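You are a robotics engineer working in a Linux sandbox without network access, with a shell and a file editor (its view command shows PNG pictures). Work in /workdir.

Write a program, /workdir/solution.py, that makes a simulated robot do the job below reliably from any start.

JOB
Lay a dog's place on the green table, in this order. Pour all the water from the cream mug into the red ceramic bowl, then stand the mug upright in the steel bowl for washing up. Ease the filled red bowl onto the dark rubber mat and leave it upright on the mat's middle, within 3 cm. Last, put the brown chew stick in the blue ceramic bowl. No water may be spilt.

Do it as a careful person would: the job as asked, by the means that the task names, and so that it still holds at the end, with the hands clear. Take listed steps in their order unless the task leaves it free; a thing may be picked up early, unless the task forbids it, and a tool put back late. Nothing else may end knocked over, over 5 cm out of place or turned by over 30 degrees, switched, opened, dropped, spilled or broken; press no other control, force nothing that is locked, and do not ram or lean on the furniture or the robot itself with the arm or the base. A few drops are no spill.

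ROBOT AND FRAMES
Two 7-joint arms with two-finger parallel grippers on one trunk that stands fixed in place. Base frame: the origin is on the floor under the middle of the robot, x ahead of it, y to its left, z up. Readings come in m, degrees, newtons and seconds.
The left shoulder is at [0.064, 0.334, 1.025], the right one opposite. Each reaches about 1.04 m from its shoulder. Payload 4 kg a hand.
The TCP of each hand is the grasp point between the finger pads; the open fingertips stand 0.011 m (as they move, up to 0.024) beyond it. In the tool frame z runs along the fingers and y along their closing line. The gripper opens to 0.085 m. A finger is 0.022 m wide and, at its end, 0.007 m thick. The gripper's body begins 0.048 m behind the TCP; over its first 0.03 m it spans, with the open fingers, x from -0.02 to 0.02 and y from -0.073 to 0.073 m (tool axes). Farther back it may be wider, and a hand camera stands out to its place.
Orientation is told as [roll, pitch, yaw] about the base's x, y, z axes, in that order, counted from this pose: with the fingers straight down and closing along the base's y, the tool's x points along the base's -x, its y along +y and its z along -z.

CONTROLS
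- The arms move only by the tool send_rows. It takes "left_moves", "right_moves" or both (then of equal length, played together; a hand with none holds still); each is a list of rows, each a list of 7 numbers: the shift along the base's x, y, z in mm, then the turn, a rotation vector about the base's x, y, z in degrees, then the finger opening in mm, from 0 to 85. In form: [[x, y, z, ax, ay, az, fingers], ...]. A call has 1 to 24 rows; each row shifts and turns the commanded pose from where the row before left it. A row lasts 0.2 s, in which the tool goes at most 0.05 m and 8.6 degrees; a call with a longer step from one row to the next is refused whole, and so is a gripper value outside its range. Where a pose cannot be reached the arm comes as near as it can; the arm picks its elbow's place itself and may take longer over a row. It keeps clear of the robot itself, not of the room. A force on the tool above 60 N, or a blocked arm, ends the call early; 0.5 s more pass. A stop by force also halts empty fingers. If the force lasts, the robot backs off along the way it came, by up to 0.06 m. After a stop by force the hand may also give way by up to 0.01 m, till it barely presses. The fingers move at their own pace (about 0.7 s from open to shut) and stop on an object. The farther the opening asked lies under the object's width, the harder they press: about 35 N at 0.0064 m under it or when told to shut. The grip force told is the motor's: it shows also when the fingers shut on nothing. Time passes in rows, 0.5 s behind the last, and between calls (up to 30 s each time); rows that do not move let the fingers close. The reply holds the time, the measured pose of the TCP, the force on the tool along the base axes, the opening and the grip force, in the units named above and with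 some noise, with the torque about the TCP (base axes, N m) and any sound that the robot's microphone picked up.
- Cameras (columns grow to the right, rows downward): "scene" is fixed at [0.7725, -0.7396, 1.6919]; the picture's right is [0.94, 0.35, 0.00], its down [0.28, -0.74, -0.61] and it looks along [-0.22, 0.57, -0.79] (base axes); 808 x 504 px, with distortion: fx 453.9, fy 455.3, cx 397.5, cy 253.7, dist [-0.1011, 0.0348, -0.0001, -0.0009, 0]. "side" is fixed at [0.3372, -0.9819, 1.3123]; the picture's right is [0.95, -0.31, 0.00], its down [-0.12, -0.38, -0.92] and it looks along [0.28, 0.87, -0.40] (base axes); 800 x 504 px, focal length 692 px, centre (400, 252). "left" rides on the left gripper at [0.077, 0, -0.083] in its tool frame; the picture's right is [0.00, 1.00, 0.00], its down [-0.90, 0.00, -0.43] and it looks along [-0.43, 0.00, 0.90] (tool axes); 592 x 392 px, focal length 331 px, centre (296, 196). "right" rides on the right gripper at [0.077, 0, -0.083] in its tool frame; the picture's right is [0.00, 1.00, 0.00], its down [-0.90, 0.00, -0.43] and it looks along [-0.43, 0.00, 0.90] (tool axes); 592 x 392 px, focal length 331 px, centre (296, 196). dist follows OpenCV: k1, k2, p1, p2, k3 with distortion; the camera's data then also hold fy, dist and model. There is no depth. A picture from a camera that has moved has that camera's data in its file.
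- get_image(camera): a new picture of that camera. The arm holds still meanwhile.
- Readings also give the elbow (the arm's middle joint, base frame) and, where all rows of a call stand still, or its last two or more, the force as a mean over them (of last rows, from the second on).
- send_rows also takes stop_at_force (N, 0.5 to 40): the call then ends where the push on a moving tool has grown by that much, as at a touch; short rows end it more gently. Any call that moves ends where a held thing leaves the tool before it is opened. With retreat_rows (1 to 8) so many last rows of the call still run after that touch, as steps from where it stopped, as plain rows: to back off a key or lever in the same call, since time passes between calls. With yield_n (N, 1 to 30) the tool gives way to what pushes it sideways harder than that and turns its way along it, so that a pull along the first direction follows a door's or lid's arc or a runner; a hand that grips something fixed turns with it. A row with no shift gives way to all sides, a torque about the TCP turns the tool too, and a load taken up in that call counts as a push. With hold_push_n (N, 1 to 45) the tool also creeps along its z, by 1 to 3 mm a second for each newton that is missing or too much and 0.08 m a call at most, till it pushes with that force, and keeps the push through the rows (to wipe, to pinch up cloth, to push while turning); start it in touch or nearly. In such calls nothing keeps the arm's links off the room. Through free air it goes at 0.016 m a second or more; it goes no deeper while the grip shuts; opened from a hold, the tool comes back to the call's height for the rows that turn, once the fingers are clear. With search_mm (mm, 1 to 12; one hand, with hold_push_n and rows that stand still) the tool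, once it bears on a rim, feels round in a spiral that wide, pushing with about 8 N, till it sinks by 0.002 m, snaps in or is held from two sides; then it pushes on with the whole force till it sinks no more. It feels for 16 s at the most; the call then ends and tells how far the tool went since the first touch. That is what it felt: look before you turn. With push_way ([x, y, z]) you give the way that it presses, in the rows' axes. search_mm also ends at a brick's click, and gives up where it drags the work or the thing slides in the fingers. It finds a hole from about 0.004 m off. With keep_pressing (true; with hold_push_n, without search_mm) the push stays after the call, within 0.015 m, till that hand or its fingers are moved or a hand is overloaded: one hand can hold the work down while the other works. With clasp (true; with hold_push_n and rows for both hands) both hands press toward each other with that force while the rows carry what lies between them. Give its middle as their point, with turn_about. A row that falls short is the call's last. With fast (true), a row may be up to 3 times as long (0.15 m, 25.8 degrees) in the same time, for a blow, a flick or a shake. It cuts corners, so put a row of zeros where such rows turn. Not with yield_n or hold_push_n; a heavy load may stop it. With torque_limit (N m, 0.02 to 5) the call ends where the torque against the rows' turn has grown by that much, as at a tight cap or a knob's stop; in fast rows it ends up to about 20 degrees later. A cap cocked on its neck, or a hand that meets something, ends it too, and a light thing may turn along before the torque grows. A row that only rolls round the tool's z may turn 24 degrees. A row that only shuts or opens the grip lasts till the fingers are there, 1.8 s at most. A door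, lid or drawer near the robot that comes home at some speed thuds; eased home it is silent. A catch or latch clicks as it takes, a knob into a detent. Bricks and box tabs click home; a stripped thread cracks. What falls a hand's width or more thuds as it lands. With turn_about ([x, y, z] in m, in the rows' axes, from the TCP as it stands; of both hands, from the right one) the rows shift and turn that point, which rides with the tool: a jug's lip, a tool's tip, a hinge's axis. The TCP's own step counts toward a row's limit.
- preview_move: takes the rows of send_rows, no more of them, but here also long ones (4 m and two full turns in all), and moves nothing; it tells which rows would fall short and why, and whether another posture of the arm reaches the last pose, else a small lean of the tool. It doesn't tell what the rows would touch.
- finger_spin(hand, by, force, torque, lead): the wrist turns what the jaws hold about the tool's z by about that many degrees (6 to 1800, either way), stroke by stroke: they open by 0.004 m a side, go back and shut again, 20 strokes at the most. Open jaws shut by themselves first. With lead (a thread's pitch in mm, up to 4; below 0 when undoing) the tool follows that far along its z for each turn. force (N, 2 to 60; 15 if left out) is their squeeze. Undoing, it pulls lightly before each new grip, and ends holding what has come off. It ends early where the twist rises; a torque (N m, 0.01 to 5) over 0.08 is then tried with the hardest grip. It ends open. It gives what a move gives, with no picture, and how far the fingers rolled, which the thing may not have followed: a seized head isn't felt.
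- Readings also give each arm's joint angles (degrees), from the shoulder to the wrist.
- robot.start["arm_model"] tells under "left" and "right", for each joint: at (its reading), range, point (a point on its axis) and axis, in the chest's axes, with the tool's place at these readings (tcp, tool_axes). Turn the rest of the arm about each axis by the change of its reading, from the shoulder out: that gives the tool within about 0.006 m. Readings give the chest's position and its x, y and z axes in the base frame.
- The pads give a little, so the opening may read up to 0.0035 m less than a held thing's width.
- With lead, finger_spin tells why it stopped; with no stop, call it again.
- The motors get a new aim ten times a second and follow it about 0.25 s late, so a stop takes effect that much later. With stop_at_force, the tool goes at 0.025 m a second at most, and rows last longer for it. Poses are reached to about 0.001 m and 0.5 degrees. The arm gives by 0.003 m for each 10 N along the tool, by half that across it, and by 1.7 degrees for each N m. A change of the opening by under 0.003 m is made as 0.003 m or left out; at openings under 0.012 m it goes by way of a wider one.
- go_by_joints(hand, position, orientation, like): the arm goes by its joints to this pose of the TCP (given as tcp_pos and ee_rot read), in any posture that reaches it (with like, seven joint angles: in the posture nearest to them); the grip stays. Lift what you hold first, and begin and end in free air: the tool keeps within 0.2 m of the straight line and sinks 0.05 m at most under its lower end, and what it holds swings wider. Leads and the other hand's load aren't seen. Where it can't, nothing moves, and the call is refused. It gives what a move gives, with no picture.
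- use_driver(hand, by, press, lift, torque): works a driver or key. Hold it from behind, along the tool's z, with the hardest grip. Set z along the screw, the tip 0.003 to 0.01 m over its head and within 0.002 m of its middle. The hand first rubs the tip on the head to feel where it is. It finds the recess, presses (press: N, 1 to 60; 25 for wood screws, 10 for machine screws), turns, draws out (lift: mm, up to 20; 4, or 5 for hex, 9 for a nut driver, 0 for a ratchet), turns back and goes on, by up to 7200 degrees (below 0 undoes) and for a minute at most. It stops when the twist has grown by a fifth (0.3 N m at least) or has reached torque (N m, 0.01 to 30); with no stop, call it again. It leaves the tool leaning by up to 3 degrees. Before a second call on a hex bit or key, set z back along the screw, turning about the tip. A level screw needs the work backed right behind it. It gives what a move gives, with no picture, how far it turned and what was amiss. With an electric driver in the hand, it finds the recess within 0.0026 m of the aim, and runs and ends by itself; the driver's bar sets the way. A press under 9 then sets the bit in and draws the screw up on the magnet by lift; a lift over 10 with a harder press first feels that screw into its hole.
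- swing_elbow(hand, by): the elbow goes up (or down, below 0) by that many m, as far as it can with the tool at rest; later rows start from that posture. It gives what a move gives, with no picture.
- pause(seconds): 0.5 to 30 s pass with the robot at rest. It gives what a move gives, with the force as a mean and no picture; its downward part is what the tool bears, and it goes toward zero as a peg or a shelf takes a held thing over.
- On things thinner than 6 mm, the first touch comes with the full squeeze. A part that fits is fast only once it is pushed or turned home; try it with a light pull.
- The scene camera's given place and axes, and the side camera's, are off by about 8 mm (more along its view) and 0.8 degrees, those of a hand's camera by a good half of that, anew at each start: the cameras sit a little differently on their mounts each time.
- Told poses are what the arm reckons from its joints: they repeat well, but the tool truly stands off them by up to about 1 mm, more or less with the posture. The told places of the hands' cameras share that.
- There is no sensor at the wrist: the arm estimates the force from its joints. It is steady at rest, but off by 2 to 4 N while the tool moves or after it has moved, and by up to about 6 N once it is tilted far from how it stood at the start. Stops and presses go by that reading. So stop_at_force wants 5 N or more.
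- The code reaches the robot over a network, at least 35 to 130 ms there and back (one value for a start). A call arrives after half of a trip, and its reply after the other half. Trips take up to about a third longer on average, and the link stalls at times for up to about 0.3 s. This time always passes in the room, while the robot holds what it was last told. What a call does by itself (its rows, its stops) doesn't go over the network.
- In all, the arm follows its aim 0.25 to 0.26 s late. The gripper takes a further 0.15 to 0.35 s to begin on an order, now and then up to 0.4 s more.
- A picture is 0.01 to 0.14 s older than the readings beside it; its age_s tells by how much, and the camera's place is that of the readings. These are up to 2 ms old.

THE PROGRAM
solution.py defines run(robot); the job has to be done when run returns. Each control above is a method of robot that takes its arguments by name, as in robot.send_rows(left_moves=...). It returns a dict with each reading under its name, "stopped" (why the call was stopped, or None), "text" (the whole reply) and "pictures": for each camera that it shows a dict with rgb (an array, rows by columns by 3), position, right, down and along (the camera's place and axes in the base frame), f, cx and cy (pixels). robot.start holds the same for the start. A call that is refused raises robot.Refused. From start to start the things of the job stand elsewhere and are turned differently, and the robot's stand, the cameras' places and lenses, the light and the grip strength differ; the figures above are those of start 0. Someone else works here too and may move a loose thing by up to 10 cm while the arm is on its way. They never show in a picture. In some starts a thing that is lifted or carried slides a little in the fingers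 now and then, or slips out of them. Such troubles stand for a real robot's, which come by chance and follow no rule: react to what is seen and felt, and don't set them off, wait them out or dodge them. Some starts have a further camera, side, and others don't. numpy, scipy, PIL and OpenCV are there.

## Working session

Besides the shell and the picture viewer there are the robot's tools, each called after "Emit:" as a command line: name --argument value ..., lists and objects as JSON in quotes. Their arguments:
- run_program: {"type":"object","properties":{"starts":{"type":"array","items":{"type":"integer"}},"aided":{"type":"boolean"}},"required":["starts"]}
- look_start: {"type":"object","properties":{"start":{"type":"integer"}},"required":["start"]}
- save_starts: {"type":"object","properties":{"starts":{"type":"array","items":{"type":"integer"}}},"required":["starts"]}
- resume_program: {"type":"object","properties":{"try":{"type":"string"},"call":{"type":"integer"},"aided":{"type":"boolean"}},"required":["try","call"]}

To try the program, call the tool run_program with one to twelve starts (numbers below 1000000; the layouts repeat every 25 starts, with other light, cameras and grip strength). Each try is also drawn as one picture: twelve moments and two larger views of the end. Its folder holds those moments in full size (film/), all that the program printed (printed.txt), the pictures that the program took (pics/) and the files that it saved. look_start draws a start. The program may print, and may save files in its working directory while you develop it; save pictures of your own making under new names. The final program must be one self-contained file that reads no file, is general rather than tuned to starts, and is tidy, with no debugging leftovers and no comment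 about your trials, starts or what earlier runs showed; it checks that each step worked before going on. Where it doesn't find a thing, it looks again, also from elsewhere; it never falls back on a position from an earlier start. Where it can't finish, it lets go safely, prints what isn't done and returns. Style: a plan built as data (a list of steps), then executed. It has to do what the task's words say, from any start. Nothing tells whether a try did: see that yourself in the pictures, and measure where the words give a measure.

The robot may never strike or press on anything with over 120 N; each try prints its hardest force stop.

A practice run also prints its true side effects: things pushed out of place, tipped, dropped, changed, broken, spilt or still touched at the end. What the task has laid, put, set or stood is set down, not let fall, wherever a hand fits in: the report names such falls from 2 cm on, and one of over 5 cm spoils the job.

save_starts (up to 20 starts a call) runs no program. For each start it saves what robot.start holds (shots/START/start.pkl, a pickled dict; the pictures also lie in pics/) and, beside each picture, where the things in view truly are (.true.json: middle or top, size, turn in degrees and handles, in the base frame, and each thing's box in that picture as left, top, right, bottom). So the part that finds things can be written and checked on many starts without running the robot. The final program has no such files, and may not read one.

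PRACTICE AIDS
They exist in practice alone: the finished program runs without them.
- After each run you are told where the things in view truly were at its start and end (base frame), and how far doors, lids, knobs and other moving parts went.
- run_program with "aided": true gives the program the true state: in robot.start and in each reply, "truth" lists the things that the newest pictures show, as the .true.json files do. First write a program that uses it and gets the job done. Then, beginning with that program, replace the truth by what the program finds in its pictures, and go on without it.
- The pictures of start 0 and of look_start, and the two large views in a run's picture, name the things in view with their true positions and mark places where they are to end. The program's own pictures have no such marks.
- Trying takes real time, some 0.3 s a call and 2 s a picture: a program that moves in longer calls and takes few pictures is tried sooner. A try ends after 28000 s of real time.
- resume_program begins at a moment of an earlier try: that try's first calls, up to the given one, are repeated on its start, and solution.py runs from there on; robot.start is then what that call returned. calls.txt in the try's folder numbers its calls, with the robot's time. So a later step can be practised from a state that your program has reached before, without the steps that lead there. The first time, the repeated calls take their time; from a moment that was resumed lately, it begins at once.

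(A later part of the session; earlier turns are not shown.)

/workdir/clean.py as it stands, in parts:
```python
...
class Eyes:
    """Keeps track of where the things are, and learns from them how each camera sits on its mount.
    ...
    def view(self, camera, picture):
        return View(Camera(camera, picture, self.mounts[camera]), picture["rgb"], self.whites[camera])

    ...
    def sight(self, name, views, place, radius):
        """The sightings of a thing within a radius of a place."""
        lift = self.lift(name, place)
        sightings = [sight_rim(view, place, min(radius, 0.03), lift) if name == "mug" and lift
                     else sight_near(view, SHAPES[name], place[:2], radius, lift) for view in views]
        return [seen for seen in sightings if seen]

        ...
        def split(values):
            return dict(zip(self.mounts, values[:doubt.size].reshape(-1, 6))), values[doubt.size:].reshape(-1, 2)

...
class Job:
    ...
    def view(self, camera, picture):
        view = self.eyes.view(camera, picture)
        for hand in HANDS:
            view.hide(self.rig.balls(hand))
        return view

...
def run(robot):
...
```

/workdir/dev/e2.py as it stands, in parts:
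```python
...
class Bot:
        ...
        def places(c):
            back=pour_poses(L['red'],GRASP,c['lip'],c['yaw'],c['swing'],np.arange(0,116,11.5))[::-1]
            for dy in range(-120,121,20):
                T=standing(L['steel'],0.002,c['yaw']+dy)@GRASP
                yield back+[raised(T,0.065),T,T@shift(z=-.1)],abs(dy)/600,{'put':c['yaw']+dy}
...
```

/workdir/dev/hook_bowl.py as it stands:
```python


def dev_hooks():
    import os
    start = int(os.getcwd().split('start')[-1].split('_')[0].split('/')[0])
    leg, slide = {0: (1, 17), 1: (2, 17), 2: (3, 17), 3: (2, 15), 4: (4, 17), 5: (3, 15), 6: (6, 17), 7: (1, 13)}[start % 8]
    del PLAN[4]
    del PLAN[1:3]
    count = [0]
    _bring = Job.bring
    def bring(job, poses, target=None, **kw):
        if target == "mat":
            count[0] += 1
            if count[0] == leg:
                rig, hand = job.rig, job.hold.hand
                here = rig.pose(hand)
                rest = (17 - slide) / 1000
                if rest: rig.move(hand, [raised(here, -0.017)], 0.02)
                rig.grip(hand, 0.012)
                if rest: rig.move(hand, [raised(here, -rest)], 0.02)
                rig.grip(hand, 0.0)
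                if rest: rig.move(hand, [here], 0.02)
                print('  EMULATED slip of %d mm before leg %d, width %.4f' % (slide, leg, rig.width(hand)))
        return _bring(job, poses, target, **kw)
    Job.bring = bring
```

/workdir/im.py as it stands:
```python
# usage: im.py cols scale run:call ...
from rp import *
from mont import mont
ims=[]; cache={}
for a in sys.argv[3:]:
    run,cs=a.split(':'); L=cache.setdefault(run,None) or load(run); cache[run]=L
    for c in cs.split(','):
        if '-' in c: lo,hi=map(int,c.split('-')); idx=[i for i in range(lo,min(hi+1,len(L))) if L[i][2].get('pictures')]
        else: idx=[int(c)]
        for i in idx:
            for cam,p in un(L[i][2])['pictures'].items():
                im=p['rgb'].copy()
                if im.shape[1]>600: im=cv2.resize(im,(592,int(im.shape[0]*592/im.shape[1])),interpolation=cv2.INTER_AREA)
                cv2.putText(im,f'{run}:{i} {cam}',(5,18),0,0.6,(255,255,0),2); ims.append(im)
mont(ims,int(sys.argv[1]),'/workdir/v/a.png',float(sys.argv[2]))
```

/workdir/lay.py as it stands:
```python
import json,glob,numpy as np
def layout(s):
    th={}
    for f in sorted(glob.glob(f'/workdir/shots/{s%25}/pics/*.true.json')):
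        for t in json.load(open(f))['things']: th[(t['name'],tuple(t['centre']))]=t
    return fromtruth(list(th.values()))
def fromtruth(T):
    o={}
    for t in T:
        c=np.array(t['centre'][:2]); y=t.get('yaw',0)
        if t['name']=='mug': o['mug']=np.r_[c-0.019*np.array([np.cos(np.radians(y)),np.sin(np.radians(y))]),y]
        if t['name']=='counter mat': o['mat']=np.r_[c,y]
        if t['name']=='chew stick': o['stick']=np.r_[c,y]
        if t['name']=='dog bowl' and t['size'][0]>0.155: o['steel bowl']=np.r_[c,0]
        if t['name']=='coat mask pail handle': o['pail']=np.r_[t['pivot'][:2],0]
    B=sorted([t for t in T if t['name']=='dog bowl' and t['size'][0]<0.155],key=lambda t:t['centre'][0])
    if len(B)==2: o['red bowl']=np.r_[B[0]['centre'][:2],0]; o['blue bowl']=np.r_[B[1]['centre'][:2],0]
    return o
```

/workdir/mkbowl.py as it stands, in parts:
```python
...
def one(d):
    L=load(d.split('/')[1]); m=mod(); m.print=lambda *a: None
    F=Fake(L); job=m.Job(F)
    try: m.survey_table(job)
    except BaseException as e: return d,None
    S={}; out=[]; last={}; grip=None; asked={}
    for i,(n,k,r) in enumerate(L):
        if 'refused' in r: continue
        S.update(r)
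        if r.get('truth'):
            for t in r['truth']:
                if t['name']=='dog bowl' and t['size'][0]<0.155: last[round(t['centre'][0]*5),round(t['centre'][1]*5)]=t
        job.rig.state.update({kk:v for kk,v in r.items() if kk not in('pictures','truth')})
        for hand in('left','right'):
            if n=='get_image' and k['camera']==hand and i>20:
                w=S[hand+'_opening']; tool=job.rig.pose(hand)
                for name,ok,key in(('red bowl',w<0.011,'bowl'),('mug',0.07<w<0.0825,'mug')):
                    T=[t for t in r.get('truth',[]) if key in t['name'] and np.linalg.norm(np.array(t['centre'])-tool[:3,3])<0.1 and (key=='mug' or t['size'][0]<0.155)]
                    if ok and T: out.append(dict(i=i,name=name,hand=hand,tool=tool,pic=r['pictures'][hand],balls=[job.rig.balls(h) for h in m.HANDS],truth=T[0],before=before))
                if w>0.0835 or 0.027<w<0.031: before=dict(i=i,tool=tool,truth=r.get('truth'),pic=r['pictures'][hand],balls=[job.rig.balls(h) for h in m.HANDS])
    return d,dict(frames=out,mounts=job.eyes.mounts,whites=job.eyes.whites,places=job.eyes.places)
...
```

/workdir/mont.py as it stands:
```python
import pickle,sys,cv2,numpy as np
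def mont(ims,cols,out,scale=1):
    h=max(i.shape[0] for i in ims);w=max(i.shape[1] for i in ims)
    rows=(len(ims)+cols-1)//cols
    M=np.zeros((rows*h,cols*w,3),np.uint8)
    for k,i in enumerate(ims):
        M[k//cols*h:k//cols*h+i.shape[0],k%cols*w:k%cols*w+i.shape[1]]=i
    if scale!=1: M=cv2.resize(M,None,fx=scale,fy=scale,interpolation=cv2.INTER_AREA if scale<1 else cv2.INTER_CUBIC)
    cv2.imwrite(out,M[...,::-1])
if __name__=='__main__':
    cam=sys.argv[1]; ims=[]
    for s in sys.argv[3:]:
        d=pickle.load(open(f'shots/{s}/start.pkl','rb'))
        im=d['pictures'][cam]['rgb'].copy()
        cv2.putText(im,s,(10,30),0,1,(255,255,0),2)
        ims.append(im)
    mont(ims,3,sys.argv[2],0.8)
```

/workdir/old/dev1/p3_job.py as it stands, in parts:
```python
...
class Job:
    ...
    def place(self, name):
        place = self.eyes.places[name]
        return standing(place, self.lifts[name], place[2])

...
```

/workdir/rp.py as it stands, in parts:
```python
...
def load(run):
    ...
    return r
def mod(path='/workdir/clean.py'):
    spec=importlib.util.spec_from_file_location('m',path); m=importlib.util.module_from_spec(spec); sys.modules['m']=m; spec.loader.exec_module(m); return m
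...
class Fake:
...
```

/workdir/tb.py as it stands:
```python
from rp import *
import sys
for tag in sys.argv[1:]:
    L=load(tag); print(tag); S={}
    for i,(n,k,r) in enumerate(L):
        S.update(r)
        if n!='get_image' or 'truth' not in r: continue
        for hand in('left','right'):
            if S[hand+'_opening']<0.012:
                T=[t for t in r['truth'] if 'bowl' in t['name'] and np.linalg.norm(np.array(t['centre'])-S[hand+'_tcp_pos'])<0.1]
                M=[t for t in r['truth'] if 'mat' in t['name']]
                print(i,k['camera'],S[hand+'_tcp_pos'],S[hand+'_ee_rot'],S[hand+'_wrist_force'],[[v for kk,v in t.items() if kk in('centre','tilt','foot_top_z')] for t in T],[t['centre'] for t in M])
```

Emit:
run_program --starts '[32,33,34,35,36,37,38,39]' --aided true

```text
start 32: the program ran to its end; ended at 223 s after 135 calls; force stops 0; side effects: none; picture: runs/020_start32/film.png
truly, at the start (base frame, m): mug middle [0.441, -0.283, 0.847], turned 15.0 degrees; dog bowl middle [0.62, -0.186, 0.822], turned 180.0 degrees; dog bowl middle [0.702, 0.062, 0.824], turned -94.0 degrees; counter mat middle [0.51, 0.044, 0.801], turned -90.0 degrees; chew stick middle [0.82, -0.254, 0.807], turned -167.0 degrees; dog bowl middle [0.862, -0.127, 0.822], turned 8.0 degrees; coat mask pail handle middle [0.579, 0.239, 0.937], turned to 42.3 degrees (shut -100.0, open 100.0)
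truly, at the end (base frame, m): mug middle [0.441, -0.283, 0.847], turned 15.0 degrees; dog bowl middle [0.51, 0.049, 0.824], turned 170.0 degrees; dog bowl middle [0.702, 0.062, 0.824], turned -94.0 degrees; counter mat middle [0.51, 0.044, 0.801], turned -90.0 degrees; chew stick middle [0.82, -0.254, 0.807], turned -167.0 degrees; dog bowl middle [0.862, -0.127, 0.822], turned 8.0 degrees; bath front flap middle [0.328, -0.591, 0.801], turned to -0.0 degrees (shut 0.0, open 88.0)
truly, parts that move: coat mask pail handle turns from -100 (shut) to 100 (open) degrees: 42.3 at the start, 42.3 to 42.3 on the way, 42.3 at the end; bath front flap turns from 0 (shut) to 88 (open) degrees: -0 at the start, -0 to -0 on the way, -0 at the end; coat balm pail handle turns from -100 (shut) to 100 (open) degrees: 100 at the start, 100 to 100 on the way, 100 at the end
[0] look  [14] ease  [29]   slide red bowl 7.7 mm 1.6 deg
[31]   EMULATED slip of 17 mm before leg 1, width 0.0029
[33]   slide red bowl 3.9 mm 4.9 deg
[35]   setback: the red bowl no longer hangs free
[35] look  [53] ease  [68]   slide red bowl 6.6 mm 1.3 deg
[74]   slide red bowl 3.3 mm 1.3 deg
[120] look  [135] the d real 325 s, cpu 20 s, 291 MB

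start 33: the program ran to its end; ended at 364 s after 194 calls; force stops 0; side effects: none; picture: runs/020_start33/film.png
truly, at the start (base frame, m): mug middle [0.381, -0.231, 0.847], turned -135.0 degrees; dog bowl middle [0.542, -0.11, 0.822], turned 180.0 degrees; dog bowl middle [0.652, 0.14, 0.824], turned 180.0 degrees; counter mat middle [0.432, 0.12, 0.801], turned -90.0 degrees; chew stick middle [0.684, -0.217, 0.807], turned 126.0 degrees; dog bowl middle [0.773, -0.028, 0.822], turned 90.0 degrees; coat mask pail handle middle [0.501, 0.315, 0.937], turned to 42.3 degrees (shut -100.0, open 100.0); coat mask pail middle [0.487, 0.35, 0.856], turned -158.0 degrees; folding grooming table middle [0.57, 0.14, 0.4], turned 180.0 degrees; coat balm pail handle middle [0.793, 0.304, 0.904], turned to 100.0 degrees (shut -100.0, open 100.0)
truly, at the end (base frame, m): mug middle [0.381, -0.231, 0.847], turned -135.0 degrees; dog bowl middle [0.434, 0.12, 0.824], turned -176.0 degrees; dog bowl middle [0.652, 0.14, 0.824], turned 180.0 degrees; counter mat middle [0.432, 0.12, 0.801], turned -90.0 degrees; chew stick middle [0.684, -0.217, 0.807], turned 126.0 degrees; dog bowl middle [0.773, -0.028, 0.822], turned 90.0 degrees; coat mask pail handle middle [0.501, 0.315, 0.937], turned to 42.3 degrees (shut -100.0, open 100.0); bath front flap middle [0.378, -0.591, 0.801], turned to -0.0 degrees (shut 0.0, open 88.0)
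truly, parts that move: coat mask pail handle turns from -100 (shut) to 100 (open) degrees: 42.3 at the start, 42.3 to 42.3 on the way, 42.3 at the end; coat balm pail handle turns from -100 (shut) to 100 (open) degrees: 100 at the start, 100 to 100 on the way, 100 at the end; bath front flap turns from 0 (shut) to 88 (open) degrees: -0 at the start, -0 to -0 on the way, -0 at the end
[0] look  [14] ease  [22]   setback: the red bowl has been moved
[22] look  [37] ease  [52]   slide red bowl 4.2 mm 1.3 deg
[58]   EMULATED slip of 17 mm before leg 2, width 0.0029
[60]   slide red bowl 4.7 mm 5.9 deg
[62]   setback: the red bowl no longer hangs free
[62] look  [80] ease  [95]   slide red bowl 4.3 mm 1.3 deg
[122]   setback: the mat has been moved, perhaps by the red bowl
[122] look  [141] ease  [158]   slide red bowl 4.6 mm 0.9 deg
[179] look  [194] the d real 673 s, cpu 33 s, 293 MB

start 34: the program ran to its end; ended at 293 s after 162 calls; force stops 0; side effects: none; picture: runs/020_start34/film.png
truly, at the start (base frame, m): mug middle [0.458, -0.092, 0.847], turned 148.0 degrees; dog bowl middle [0.62, -0.061, 0.822], turned -180.0 degrees; dog bowl middle [0.73, 0.189, 0.824], turned -180.0 degrees; counter mat middle [0.51, 0.169, 0.801], turned -90.0 degrees; chew stick middle [0.819, -0.149, 0.807], turned 16.0 degrees; dog bowl middle [0.8, 0.019, 0.822], turned -180.0 degrees; coat mask pail handle middle [0.579, 0.364, 0.937], turned to 42.3 degrees (shut -100.0, open 100.0)
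truly, at the end (base frame, m): mug middle [0.458, -0.092, 0.847], turned 148.0 degrees; dog bowl middle [0.512, 0.172, 0.824], turned -174.0 degrees; dog bowl middle [0.73, 0.189, 0.824], turned -180.0 degrees; counter mat middle [0.51, 0.169, 0.801], turned -90.0 degrees; chew stick middle [0.819, -0.149, 0.807], turned 16.0 degrees; dog bowl middle [0.8, 0.019, 0.822], turned -180.0 degrees; bath front flap middle [0.328, -0.591, 0.801], turned to -0.0 degrees (shut 0.0, open 88.0); coat mask pail handle middle [0.579, 0.364, 0.937], turned to 42.3 degrees (shut -100.0, open 100.0)
truly, parts that move: coat mask pail handle turns from -100 (shut) to 100 (open) degrees: 42.3 at the start, 42.3 to 42.3 on the way, 42.3 at the end; bath front flap turns from 0 (shut) to 88 (open) degrees: -0 at the start, -0 to -0 on the way, -0 at the end; coat balm pail handle turns from -100 (shut) to 100 (open) degrees: 100 at the start, 100 to 100 on the way, 100 at the end
[0] look  [14] ease  [30]   slide red bowl 5.2 mm 4.6 deg
[32]   slide red bowl 7.1 mm 4.1 deg
[32]   setback: the red bowl is sliding out of the fingers
[32] look  [50] ease  [70]   slide red bowl 4.9 mm 0.8 deg
[75]   EMULATED slip of 17 mm before leg 3, width 0.0027
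[77]   slide red bowl 4.7 mm 4.0 deg
[78]   setback: the red bowl no longer hangs free
[78] look  [96] ease  [113]   slide red bowl 5.5 mm 1.3 deg
[147] look  [162] the d real 475 s, cpu 23 s, 303 MB

start 35: the program ran to its end; ended at 230 s after 120 calls; force stops 0; side effects: none; picture: runs/020_start35/film.png
truly, at the start (base frame, m): mug middle [0.459, -0.113, 0.847], turned -177.0 degrees; dog bowl middle [0.636, -0.037, 0.822], turned 169.0 degrees; dog bowl middle [0.73, 0.203, 0.824], turned 180.0 degrees; counter mat middle [0.51, 0.183, 0.801], turned -90.0 degrees; chew stick middle [0.83, -0.135, 0.807], turned 112.0 degrees; dog bowl middle [0.862, 0.022, 0.822], turned 91.0 degrees; coat mask pail handle middle [0.579, 0.378, 0.937], turned to 42.3 degrees (shut -100.0, open 100.0)
truly, at the end (base frame, m): mug middle [0.459, -0.113, 0.847], turned -177.0 degrees; dog bowl middle [0.505, 0.192, 0.824], turned 172.0 degrees; dog bowl middle [0.73, 0.203, 0.824], turned 180.0 degrees; counter mat middle [0.504, 0.193, 0.801], turned -89.0 degrees; chew stick middle [0.83, -0.135, 0.807], turned 112.0 degrees; dog bowl middle [0.862, 0.022, 0.822], turned 91.0 degrees; coat mask pail handle middle [0.579, 0.378, 0.937], turned to 42.3 degrees (shut -100.0, open 100.0); bath front flap middle [0.328, -0.591, 0.801], turned to -0.0 degrees (shut 0.0, open 88.0)
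truly, parts that move: coat mask pail handle turns from -100 (shut) to 100 (open) degrees: 42.3 at the start, 42.3 to 42.3 on the way, 42.3 at the end; bath front flap turns from 0 (shut) to 88 (open) degrees: -0 at the start, -0 to -0 on the way, -0 at the end; coat balm pail handle turns from -100 (shut) to 100 (open) degrees: 100 at the start, 100 to 100 on the way, 100 at the end
[0] look  [14] ease  [29]   slide red bowl 7.5 mm 2.1 deg
[37]   EMULATED slip of 15 mm before leg 2, width 0.0027
[43]   setback: the mat has been moved, perhaps by the red bowl
[43] look  [61] ease  [105] look  [120] the d real 375 s, cpu 18 s, 304 MB

start 36: the program ran to its end; ended at 278 s after 162 calls; force stops 0; side effects: none; picture: runs/020_start36/film.png
truly, at the start (base frame, m): mug middle [0.426, -0.039, 0.847], turned 0.0 degrees; dog bowl middle [0.597, -0.163, 0.822], turned -84.0 degrees; dog bowl middle [0.73, 0.16, 0.824], turned 180.0 degrees; counter mat middle [0.51, 0.14, 0.801], turned -90.0 degrees; chew stick middle [0.752, -0.194, 0.807], turned -115.0 degrees; dog bowl middle [0.779, -0.018, 0.822], turned -174.0 degrees; coat mask pail handle middle [0.579, 0.335, 0.937], turned to 42.3 degrees (shut -100.0, open 100.0); coat mask pail middle [0.565, 0.37, 0.856], turned -158.0 degrees; folding grooming table middle [0.648, 0.16, 0.4], turned 180.0 degrees
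truly, at the end (base frame, m): mug middle [0.426, -0.039, 0.847], turned 0.0 degrees; dog bowl middle [0.512, 0.14, 0.824], turned -76.0 degrees; dog bowl middle [0.73, 0.16, 0.824], turned 180.0 degrees; counter mat middle [0.51, 0.14, 0.801], turned -90.0 degrees; chew stick middle [0.752, -0.194, 0.807], turned -115.0 degrees; dog bowl middle [0.779, -0.018, 0.822], turned -174.0 degrees; bath front flap middle [0.328, -0.641, 0.801], turned to -0.0 degrees (shut 0.0, open 88.0); coat mask pail handle middle [0.579, 0.335, 0.937], turned to 42.3 degrees (shut -100.0, open 100.0)
truly, parts that move: coat mask pail handle turns from -100 (shut) to 100 (open) degrees: 42.3 at the start, 42.3 to 42.3 on the way, 42.3 at the end; bath front flap turns from 0 (shut) to 88 (open) degrees: -0 at the start, -0 to -0 on the way, -0 at the end; coat balm pail handle turns from -100 (shut) to 100 (open) degrees: 100 at the start, 100 to 100 on the way, 100 at the end
[0] look  [14] ease  [29]   slide red bowl 5.3 mm 2.2 deg
[31]   slide red bowl 3.3 mm 1.2 deg
[40]   EMULATED slip of 17 mm before leg 4, width 0.0045
[42]   slide red bowl 6.5 mm 6.4 deg
[42]   setback: the red bowl no longer hangs free
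[42] look  [60] ease  [77]   slide red bowl 3.2 mm 0.9 deg
[89]   slide red bowl 14.2 mm 1.6 deg
[89]   setback: the red bowl is sliding out of the fingers
[89] look  [107] ease  [122]   slide red bowl 4.0 mm 2.8 deg
[147] look  [162] the d real 517 s, cpu 23 s, 295 MB

start 37: the program ran to its end; ended at 225 s after 123 calls; force stops 0; side effects: none; picture: runs/020_start37/film.png
truly, at the start (base frame, m): mug middle [0.375, -0.043, 0.847], turned 179.0 degrees; dog bowl middle [0.56, -0.06, 0.822], turned -180.0 degrees; dog bowl middle [0.67, 0.19, 0.824], turned -180.0 degrees; counter mat middle [0.416, 0.159, 0.801], turned -7.0 degrees; chew stick middle [0.748, -0.145, 0.807], turned -89.0 degrees; dog bowl middle [0.74, 0.02, 0.822], turned -180.0 degrees; coat mask pail handle middle [0.519, 0.365, 0.937], turned to 42.3 degrees (shut -100.0, open 100.0); coat mask pail middle [0.505, 0.4, 0.856], turned -158.0 degrees
truly, at the end (base frame, m): mug middle [0.375, -0.043, 0.847], turned 179.0 degrees; dog bowl middle [0.417, 0.158, 0.824], turned -152.0 degrees; dog bowl middle [0.67, 0.19, 0.824], turned -180.0 degrees; counter mat middle [0.416, 0.159, 0.801], turned -7.0 degrees; chew stick middle [0.748, -0.145, 0.807], turned -89.0 degrees; dog bowl middle [0.74, 0.02, 0.822], turned -180.0 degrees; coat mask pail handle middle [0.519, 0.365, 0.937], turned to 42.3 degrees (shut -100.0, open 100.0); bath front flap middle [0.328, -0.541, 0.801], turned to -0.0 degrees (shut 0.0, open 88.0); coat mask pail middle [0.505, 0.4, 0.856], turned -158.0 degrees
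truly, parts that move: coat mask pail handle turns from -100 (shut) to 100 (open) degrees: 42.3 at the start, 42.3 to 42.3 on the way, 42.3 at the end; bath front flap turns from 0 (shut) to 88 (open) degrees: -0 at the start, -0 to -0 on the way, -0 at the end; coat balm pail handle turns from -100 (shut) to 100 (open) degrees: 100 at the start, 100 to 100 on the way, 100 at the end
[0] look  [14] ease  [29]   slide red bowl 6.5 mm 1.4 deg
[40]   EMULATED slip of 15 mm before leg 3, width 0.0027
[42]   slide red bowl 9.5 mm 2.0 deg
[45]   slide red bowl 7.2 mm 4.1 deg
[45]   setback: the red bowl is sliding out of the fingers
[45] look  [63] ease  [78]   slide red bowl 3.7 mm 0.3 deg
[86]   slide red bowl 3.8 mm 1.4 deg
[108] look  [123] the d real 391 s, cpu 17 s, 285 MB

start 38: the program ran to its end; ended at 214 s after 123 calls; force stops 0; side effects: none; picture: runs/020_start38/film.png
truly, at the start (base frame, m): mug middle [0.423, -0.12, 0.847], turned 176.0 degrees; dog bowl middle [0.578, -0.16, 0.822], turned 180.0 degrees; dog bowl middle [0.703, 0.083, 0.824], turned 74.0 degrees; counter mat middle [0.468, 0.07, 0.801], turned -90.0 degrees; chew stick middle [0.786, -0.283, 0.807], turned 71.0 degrees; dog bowl middle [0.743, -0.107, 0.822], turned -1.0 degrees; coat mask pail handle middle [0.537, 0.265, 0.937], turned to 42.3 degrees (shut -100.0, open 100.0); coat mask pail middle [0.523, 0.3, 0.856], turned -158.0 degrees
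truly, at the end (base frame, m): mug middle [0.423, -0.12, 0.847], turned 176.0 degrees; dog bowl middle [0.47, 0.071, 0.824], turned 176.0 degrees; dog bowl middle [0.703, 0.083, 0.824], turned 74.0 degrees; counter mat middle [0.468, 0.07, 0.801], turned -90.0 degrees; chew stick middle [0.786, -0.283, 0.807], turned 71.0 degrees; dog bowl middle [0.743, -0.107, 0.822], turned -1.0 degrees; bath front flap middle [0.378, -0.641, 0.801], turned to -0.0 degrees (shut 0.0, open 88.0); coat mask pail handle middle [0.537, 0.265, 0.937], turned to 42.3 degrees (shut -100.0, open 100.0)
truly, parts that move: coat mask pail handle turns from -100 (shut) to 100 (open) degrees: 42.3 at the start, 42.3 to 42.3 on the way, 42.3 at the end; bath front flap turns from 0 (shut) to 88 (open) degrees: -0 at the start, -0 to -0 on the way, -0 at the end; coat balm pail handle turns from -100 (shut) to 100 (open) degrees: 100 at the start, 100 to 100 on the way, 100 at the end
[0] look  [14] ease  [29]   slide red bowl 6.3 mm 0.8 deg
[46]   EMULATED slip of 17 mm before leg 6, width 0.0029
[48]   slide red bowl 5.8 mm 5.3 deg
[49]   setback: the red bowl no longer hangs free
[49] look  [67] ease  [83]   slide red bowl 3.9 mm 0.7 deg
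[108] look  [123] the d real 369 s, cpu 17 s, 299 MB

start 39: the program ran to its end; ended at 304 s after 165 calls; force stops 0; side effects: none; picture: runs/020_start39/film.png
truly, at the start (base frame, m): mug middle [0.449, 0.062, 0.847], turned -147.0 degrees; dog bowl middle [0.62, 0.057, 0.822], turned 180.0 degrees; dog bowl middle [0.73, 0.307, 0.824], turned 180.0 degrees; counter mat middle [0.51, 0.287, 0.801], turned -90.0 degrees; chew stick middle [0.76, -0.062, 0.807], turned 40.0 degrees; dog bowl middle [0.854, 0.107, 0.822], turned 77.0 degrees
truly, at the end (base frame, m): mug middle [0.449, 0.062, 0.847], turned -147.0 degrees; dog bowl middle [0.507, 0.295, 0.824], turned -140.0 degrees; dog bowl middle [0.73, 0.307, 0.824], turned 180.0 degrees; counter mat middle [0.505, 0.295, 0.801], turned -89.0 degrees; chew stick middle [0.76, -0.062, 0.807], turned 40.0 degrees; dog bowl middle [0.854, 0.107, 0.822], turned 77.0 degrees; coat mask pail handle middle [0.579, 0.482, 0.937], turned to 42.3 degrees (shut -100.0, open 100.0); bath front flap middle [0.328, -0.541, 0.801], turned to -0.0 degrees (shut 0.0, open 88.0)
truly, parts that move: bath front flap turns from 0 (shut) to 88 (open) degrees: -0 at the start, -0 to -0 on the way, -0 at the end; coat mask pail handle turns from -100 (shut) to 100 (open) degrees: 42.3 at the start, 42.3 to 42.3 on the way, 42.3 at the end; coat balm pail handle turns from -100 (shut) to 100 (open) degrees: 100 at the start, 100 to 100 on the way, 100 at the end
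[0] look  [14] ease  [29]   slide red bowl 3.5 mm 1.5 deg
[34]   EMULATED slip of 13 mm before leg 1, width 0.0033
[44]   slide red bowl 10.7 mm 1.1 deg
[44]   setback: the red bowl is sliding out of the fingers
[44] look  [62] ease  [71]   setback: the red bowl has been moved
[71] look  [86] ease  [107]   slide red bowl 3.2 mm 0.9 deg
[149] look  [165] the d real 468 s, cpu 23 s, 293 MB
```

```bash
cd /workdir && python3 tb.py 20_35 20_39 | cut -c1-200 | head -24; python3 im.py 3 0.8 20_35:29,39,41 20_39:29,36,44 20_33:120,121,122
```

```text
20_35
29 left [0.5682, -0.0109, 0.8632] [16.3, 0.0, -110.0] [-1.3, -1.0, -3.0] [[[0.637, -0.032, 0.839], 1, [0.815, 0.863]]] [[0.51, 0.183, 0.801]]
31 left [0.5614, -0.0018, 0.8637] [16.4, 2.5, -109.9] [-2.6, -0.3, -2.7] [[[0.631, -0.021, 0.84], 2, [0.814, 0.865]]] [[0.51, 0.183, 0.801]]
32 scene [0.5614, -0.0018, 0.8637] [16.4, 2.5, -109.9] [-2.6, -0.3, -2.7] [[[0.631, -0.021, 0.839], 2, [0.814, 0.865]]] [[0.51, 0.183, 0.801]]
39 left [0.5505, 0.0164, 0.864] [16.0, 2.6, -110.1] [0.3, -2.1, -3.0] [[[0.623, -0.006, 0.823], 1, [0.799, 0.848]]] [[0.51, 0.183, 0.801]]
40 scene [0.5505, 0.0164, 0.864] [16.0, 2.6, -110.1] [0.3, -2.1, -3.0] [[[0.623, -0.006, 0.823], 1, [0.799, 0.848]]] [[0.51, 0.183, 0.801]]
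42 left [0.5394, 0.034, 0.8632] [16.1, 2.5, -110.4] [0.2, -4.3, -1.4] [[[0.612, 0.011, 0.823], 1, [0.799, 0.847]]] [[0.504, 0.193, 0.801]]
43 scene [0.5394, 0.034, 0.8632] [16.1, 2.5, -110.4] [0.2, -4.3, -1.4] [[[0.612, 0.011, 0.823], 1, [0.799, 0.847]]] [[0.504, 0.193, 0.801]]
76 left [0.5398, 0.013, 0.8628] [16.5, 0.1, -90.0] [-1.6, -1.3, -4.9] [[[0.612, 0.009, 0.839], 1, [0.815, 0.863]]] [[0.504, 0.193, 0.801]]
78 left [0.5307, 0.0302, 0.863] [16.8, -0.6, -90.1] [0.3, -1.8, -4.7] [[[0.603, 0.026, 0.84], 0, [0.817, 0.863]]] [[0.504, 0.193, 0.801]]
79 scene [0.5307, 0.0302, 0.863] [16.8, -0.6, -90.1] [0.3, -1.8, -4.7] [[[0.602, 0.026, 0.839], 0, [0.816, 0.863]]] [[0.504, 0.193, 0.801]]
81 left [0.5189, 0.0489, 0.8624] [16.3, -0.5, -90.1] [0.0, -1.4, -3.0] [[[0.591, 0.045, 0.839], 1, [0.815, 0.862]]] [[0.504, 0.193, 0.801]]
82 scene [0.5189, 0.0489, 0.8624] [16.3, -0.5, -90.1] [0.0, -1.4, -3.0] [[[0.591, 0.045, 0.839], 1, [0.815, 0.862]]] [[0.504, 0.193, 0.801]]
84 left [0.5082, 0.0672, 0.8629] [16.3, -0.3, -90.1] [-1.5, -1.8, -5.2] [[[0.58, 0.063, 0.839], 1, [0.815, 0.863]]] [[0.504, 0.193, 0.801]]
86 left [0.4969, 0.0849, 0.8621] [16.3, -0.3, -90.1] [0.1, -1.4, -4.3] [[[0.569, 0.081, 0.838], 1, [0.814, 0.862]]] [[0.504, 0.193, 0.801]]
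88 left [0.487, 0.1035, 0.8625] [16.5, -0.6, -89.7] [1.0, -2.3, -4.4] [[[0.559, 0.1, 0.839], 1, [0.815, 0.862]]] [[0.504, 0.193, 0.801]]
90 left [0.4758, 0.1217, 0.8628] [16.5, -0.5, -90.1] [-0.8, -0.9, -4.6] [[[0.548, 0.117, 0.839], 1, [0.815, 0.863]]] [[0.504, 0.193, 0.801]]
91 scene [0.4758, 0.1217, 0.8628] [16.5, -0.5, -90.1] [-0.8, -0.9, -4.6] [[[0.548, 0.117, 0.84], 0, [0.816, 0.863]]] [[0.504, 0.193, 0.801]]
93 left [0.4644, 0.1408, 0.8636] [16.5, -0.5, -90.1] [-0.8, -0.5, -4.6] [[[0.537, 0.136, 0.84], 1, [0.816, 0.863]]] [[0.504, 0.193, 0.801]]
94 scene [0.4644, 0.1408, 0.8636] [16.5, -0.5, -90.1] [-0.8, -0.5, -4.6] [[[0.537, 0.136, 0.84], 1, [0.816, 0.863]]] [[0.504, 0.193, 0.801]]
96 left [0.4536, 0.1586, 0.8625] [16.4, -0.3, -90.1] [-1.1, -0.8, -5.2] [[[0.526, 0.154, 0.838], 1, [0.814, 0.862]]] [[0.504, 0.193, 0.801]]
97 scene [0.4536, 0.1586, 0.8625] [16.4, -0.3, -90.1] [-1.1, -0.8, -5.2] [[[0.526, 0.154, 0.838], 1, [0.814, 0.862]]] [[0.504, 0.193, 0.801]]
99 left [0.443, 0.1767, 0.8624] [16.2, -0.2, -89.8] [0.9, -2.2, -4.1] [[[0.515, 0.173, 0.838], 1, [0.813, 0.862]]] [[0.504, 0.193, 0.801]]
101 left [0.4324, 0.1959, 0.8628] [16.3, -0.5, -89.8] [-1.8, -0.1, -3.1] [[[0.504, 0.192, 0.838], 1, [0.814, 0.862]]] [[0.504, 0.193, 0.801]]
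```

View /workdir/v/a.png

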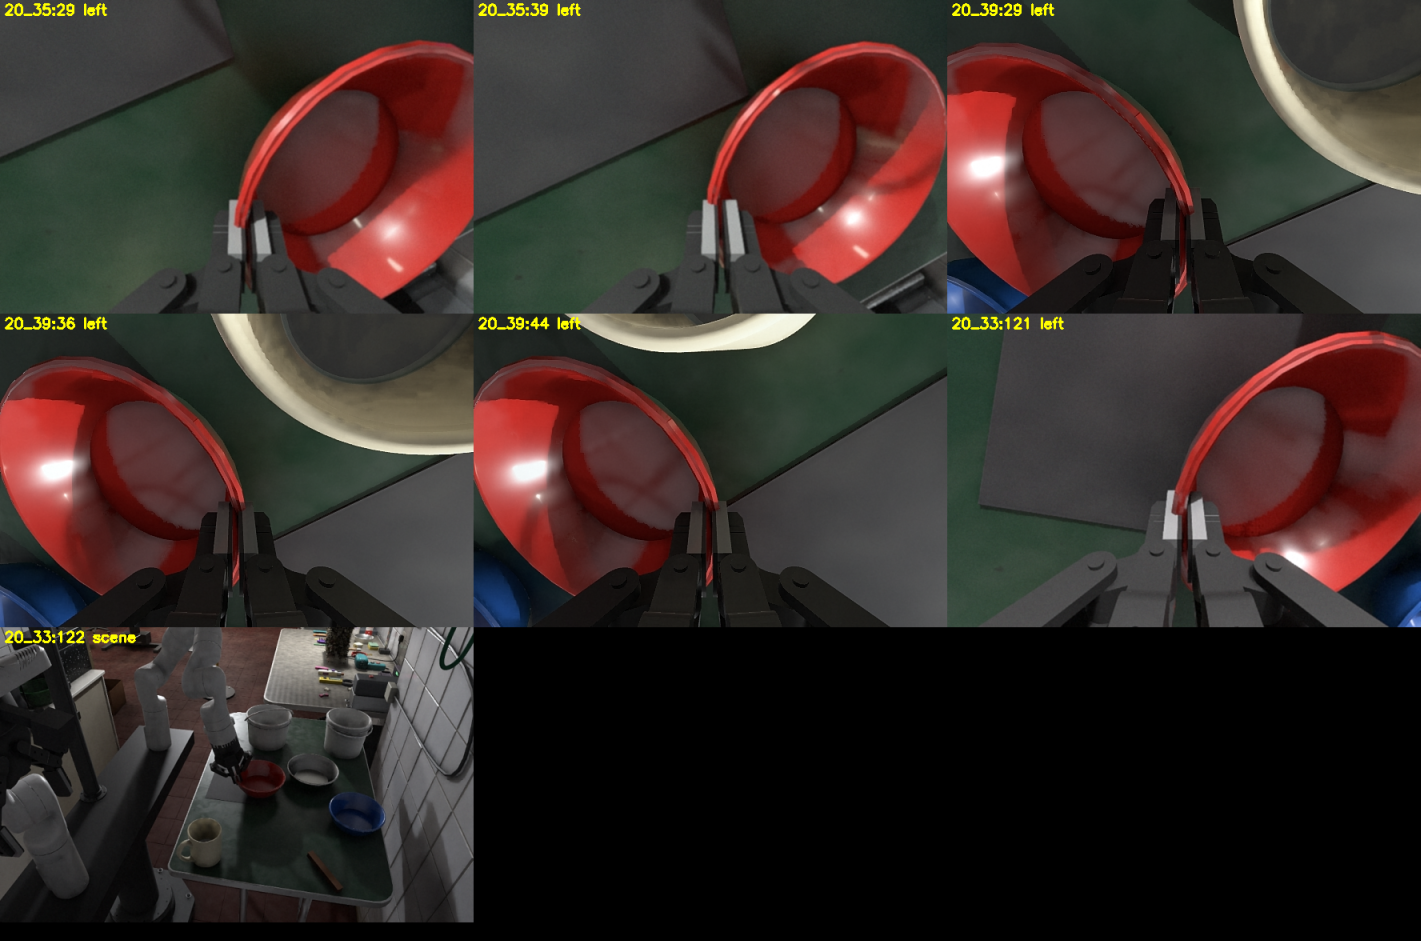

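```bash
cd /workdir && sed -i "s/for name,ok,key in(('red bowl',w<0.011,'bowl'),('mug',0.07<w<0.0825,'mug')):/for name,ok,key in(('red bowl',w<0.011,'bowl'),('mug',0.07<w<0.0825,'mug'),('stick',0.0125<w<0.024,'stick')):/; s/(key=='mug' or t\['size'\]\[0\]<0.155)/(key!='bowl' or t['size'][0]<0.155)/; s/0.027<w<0.031/0.027<w<0.034/; s/Pool(4)/Pool(2)/" mkbowl.py && OMP_NUM_THREADS=1 python3 mkbowl.py >/dev/null; cat > rep33.py <<'E'
from rp import *
src=open('clean.py').read()+open('dev/hook_bowl.py').read().replace("int(os.getcwd().split('start')[-1].split('_')[0].split('/')[0])","33")
open('v/tmp.py','w').write(src); m=mod('v/tmp.py'); m.dev_hooks()
L=load('20_33'); F=Fake(L)
of=m.Eyes.follow
def fo(self,name,view):
    before=self.places[name].copy()
    S=[self.sight(name,[view],before,r) for r in (0.012,0.13)] if name=='mat' else None
    ok=of(self,name,view)
    if name=='mat': print(F.i,view.camera.name,ok,np.round(self.places[name]-[0.432,0.12,0],4),[(np.round((s[0].place[:2]-[0.432,0.12])*1000).tolist(),round(s[0].place[2]),round(s[0].share,2),round(s[0].spread*1000,1)) if s else None for s in S])
    return ok
m.Eyes.follow=fo
try: m.run(F)
except End as e: print(e)
E
python3 rep33.py
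```

```text
look over the table with the hands clear
ease the red bowl onto the mat
  setback: the red bowl has been moved
look over the table with the hands clear
ease the red bowl onto the mat
54 left False [-3.00000e-04  2.00000e-04  8.98097e+01] [None, None]
55 scene False [-3.00000e-04  2.00000e-04  8.98097e+01] [None, None]
56 side True [-3.00000e-04  2.00000e-04  8.98097e+01] [([0.0, 2.0], 90, np.float64(0.45), np.float64(2.3)), ([0.0, 2.0], 90, np.float64(0.45), np.float64(2.3))]
  EMULATED slip of 17 mm before leg 2, width 0.0029
60 left False [-3.00000e-04  2.00000e-04  8.98097e+01] [None, None]
61 scene False [-3.00000e-04  2.00000e-04  8.98097e+01] [None, None]
62 side True [-3.00000e-04  2.00000e-04  8.98097e+01] [([0.0, 3.0], 90, np.float64(0.45), np.float64(2.3)), ([0.0, 3.0], 90, np.float64(0.45), np.float64(2.3))]
  setback: the red bowl no longer hangs free
look over the table with the hands clear
ease the red bowl onto the mat
97 left False [-4.00000e-04  3.00000e-04  8.96158e+01] [None, None]
98 scene False [-4.00000e-04  3.00000e-04  8.96158e+01] [None, None]
99 side True [-4.00000e-04  3.00000e-04  8.96158e+01] [([-0.0, 3.0], 90, np.float64(0.45), np.float64(2.3)), ([-0.0, 3.0], 90, np.float64(0.45), np.float64(2.3))]
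101 left False [-4.00000e-04  3.00000e-04  8.96158e+01] [None, None]
102 scene False [-4.00000e-04  3.00000e-04  8.96158e+01] [None, None]
103 side True [-4.00000e-04  3.00000e-04  8.96158e+01] [([0.0, 3.0], 89, np.float64(0.45), np.float64(2.3)), ([-0.0, 3.0], 90, np.float64(0.45), np.float64(2.2))]
105 left False [-4.00000e-04  3.00000e-04  8.96158e+01] [None, None]
106 scene False [-4.00000e-04  3.00000e-04  8.96158e+01] [None, None]
107 side True [-4.00000e-04  3.00000e-04  8.96158e+01] [([-0.0, 3.0], 90, np.float64(0.45), np.float64(2.3)), ([-0.0, 3.0], 90, np.float64(0.45), np.float64(2.2))]
109 left False [-4.00000e-04  3.00000e-04  8.96158e+01] [None, None]
110 scene False [-4.00000e-04  3.00000e-04  8.96158e+01] [None, ([-40.0, -53.0], 91, np.float64(0.3), np.float64(5.8))]
111 side True [-4.00000e-04  3.00000e-04  8.96158e+01] [([-0.0, 3.0], 90, np.float64(0.45), np.float64(2.1)), ([-0.0, 3.0], 90, np.float64(0.43), np.float64(2.3))]
113 left False [-4.00000e-04  3.00000e-04  8.96158e+01] [None, None]
114 scene False [-4.00000e-04  3.00000e-04  8.96158e+01] [None, ([-39.0, -93.0], 91, np.float64(0.32), np.float64(6.9))]
115 side True [-4.00000e-04  3.00000e-04  8.96158e+01] [([-0.0, 3.0], 90, np.float64(0.41), np.float64(2.3)), ([-0.0, 3.0], 90, np.float64(0.41), np.float64(2.3))]
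117 left False [-4.00000e-04  3.00000e-04  8.96158e+01] [None, None]
118 scene False [-4.00000e-04  3.00000e-04  8.96158e+01] [None, ([-41.0, -1.0], 91, np.float64(0.27), np.float64(6.6))]
119 side True [-4.00000e-04  3.00000e-04  8.96158e+01] [([-0.0, 3.0], 90, np.float64(0.36), np.float64(2.3)), ([-0.0, 3.0], 90, np.float64(0.36), np.float64(2.3))]
121 left False [-4.00000e-04  3.00000e-04  8.96158e+01] [None, None]
122 scene True [-0.0048 -0.0193  1.4615] [([-5.0, -19.0], 1, np.float64(0.25), np.float64(3.5)), ([-42.0, -5.0], 91, np.float64(0.27), np.float64(3.1))]
  setback: the mat has been moved, perhaps by the red bowl
look over the table with the hands clear
ease the red bowl onto the mat
160 left False [-5.00000e-04  4.00000e-04  8.97661e+01] [None, None]
161 scene False [-5.00000e-04  4.00000e-04  8.97661e+01] [None, ([-42.0, -5.0], 92, np.float64(0.32), np.float64(2.6))]
162 side True [-5.00000e-04  4.00000e-04  8.97661e+01] [([-1.0, 5.0], 90, np.float64(0.39), np.float64(2.2)), ([-1.0, 5.0], 90, np.float64(0.36), np.float64(2.3))]
164 left False [-5.00000e-04  4.00000e-04  8.97661e+01] [None, None]
165 scene False [-5.00000e-04  4.00000e-04  8.97661e+01] [None, None]
166 side True [-5.00000e-04  4.00000e-04  8.97661e+01] [([-1.0, 5.0], 90, np.float64(0.34), np.float64(2.4)), ([-1.0, 4.0], 90, np.float64(0.36), np.float64(2.2))]
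168 left False [-5.00000e-04  4.00000e-04  8.97661e+01] [None, None]
169 scene False [-5.00000e-04  4.00000e-04  8.97661e+01] [None, None]
170 side True [-5.00000e-04  4.00000e-04  8.97661e+01] [([-1.0, 5.0], 90, np.float64(0.32), np.float64(2.5)), ([-1.0, 5.0], 90, np.float64(0.32), np.float64(2.5))]
172 left False [-5.00000e-04  4.00000e-04  8.97661e+01] [None, None]
173 scene False [-5.00000e-04  4.00000e-04  8.97661e+01] [None, None]
174 side False [-5.00000e-04  4.00000e-04  8.97661e+01] [None, None]
176 left True [-5.00000e-04  2.00000e-04  8.97661e+01] [([-0.0, -1.0], 90, np.float64(0.27), np.float64(1.5)), ([35.0, -36.0], 0, np.float64(0.27), np.float64(1.6))]
look over the table with the hands clear
the dog's place is laid
```

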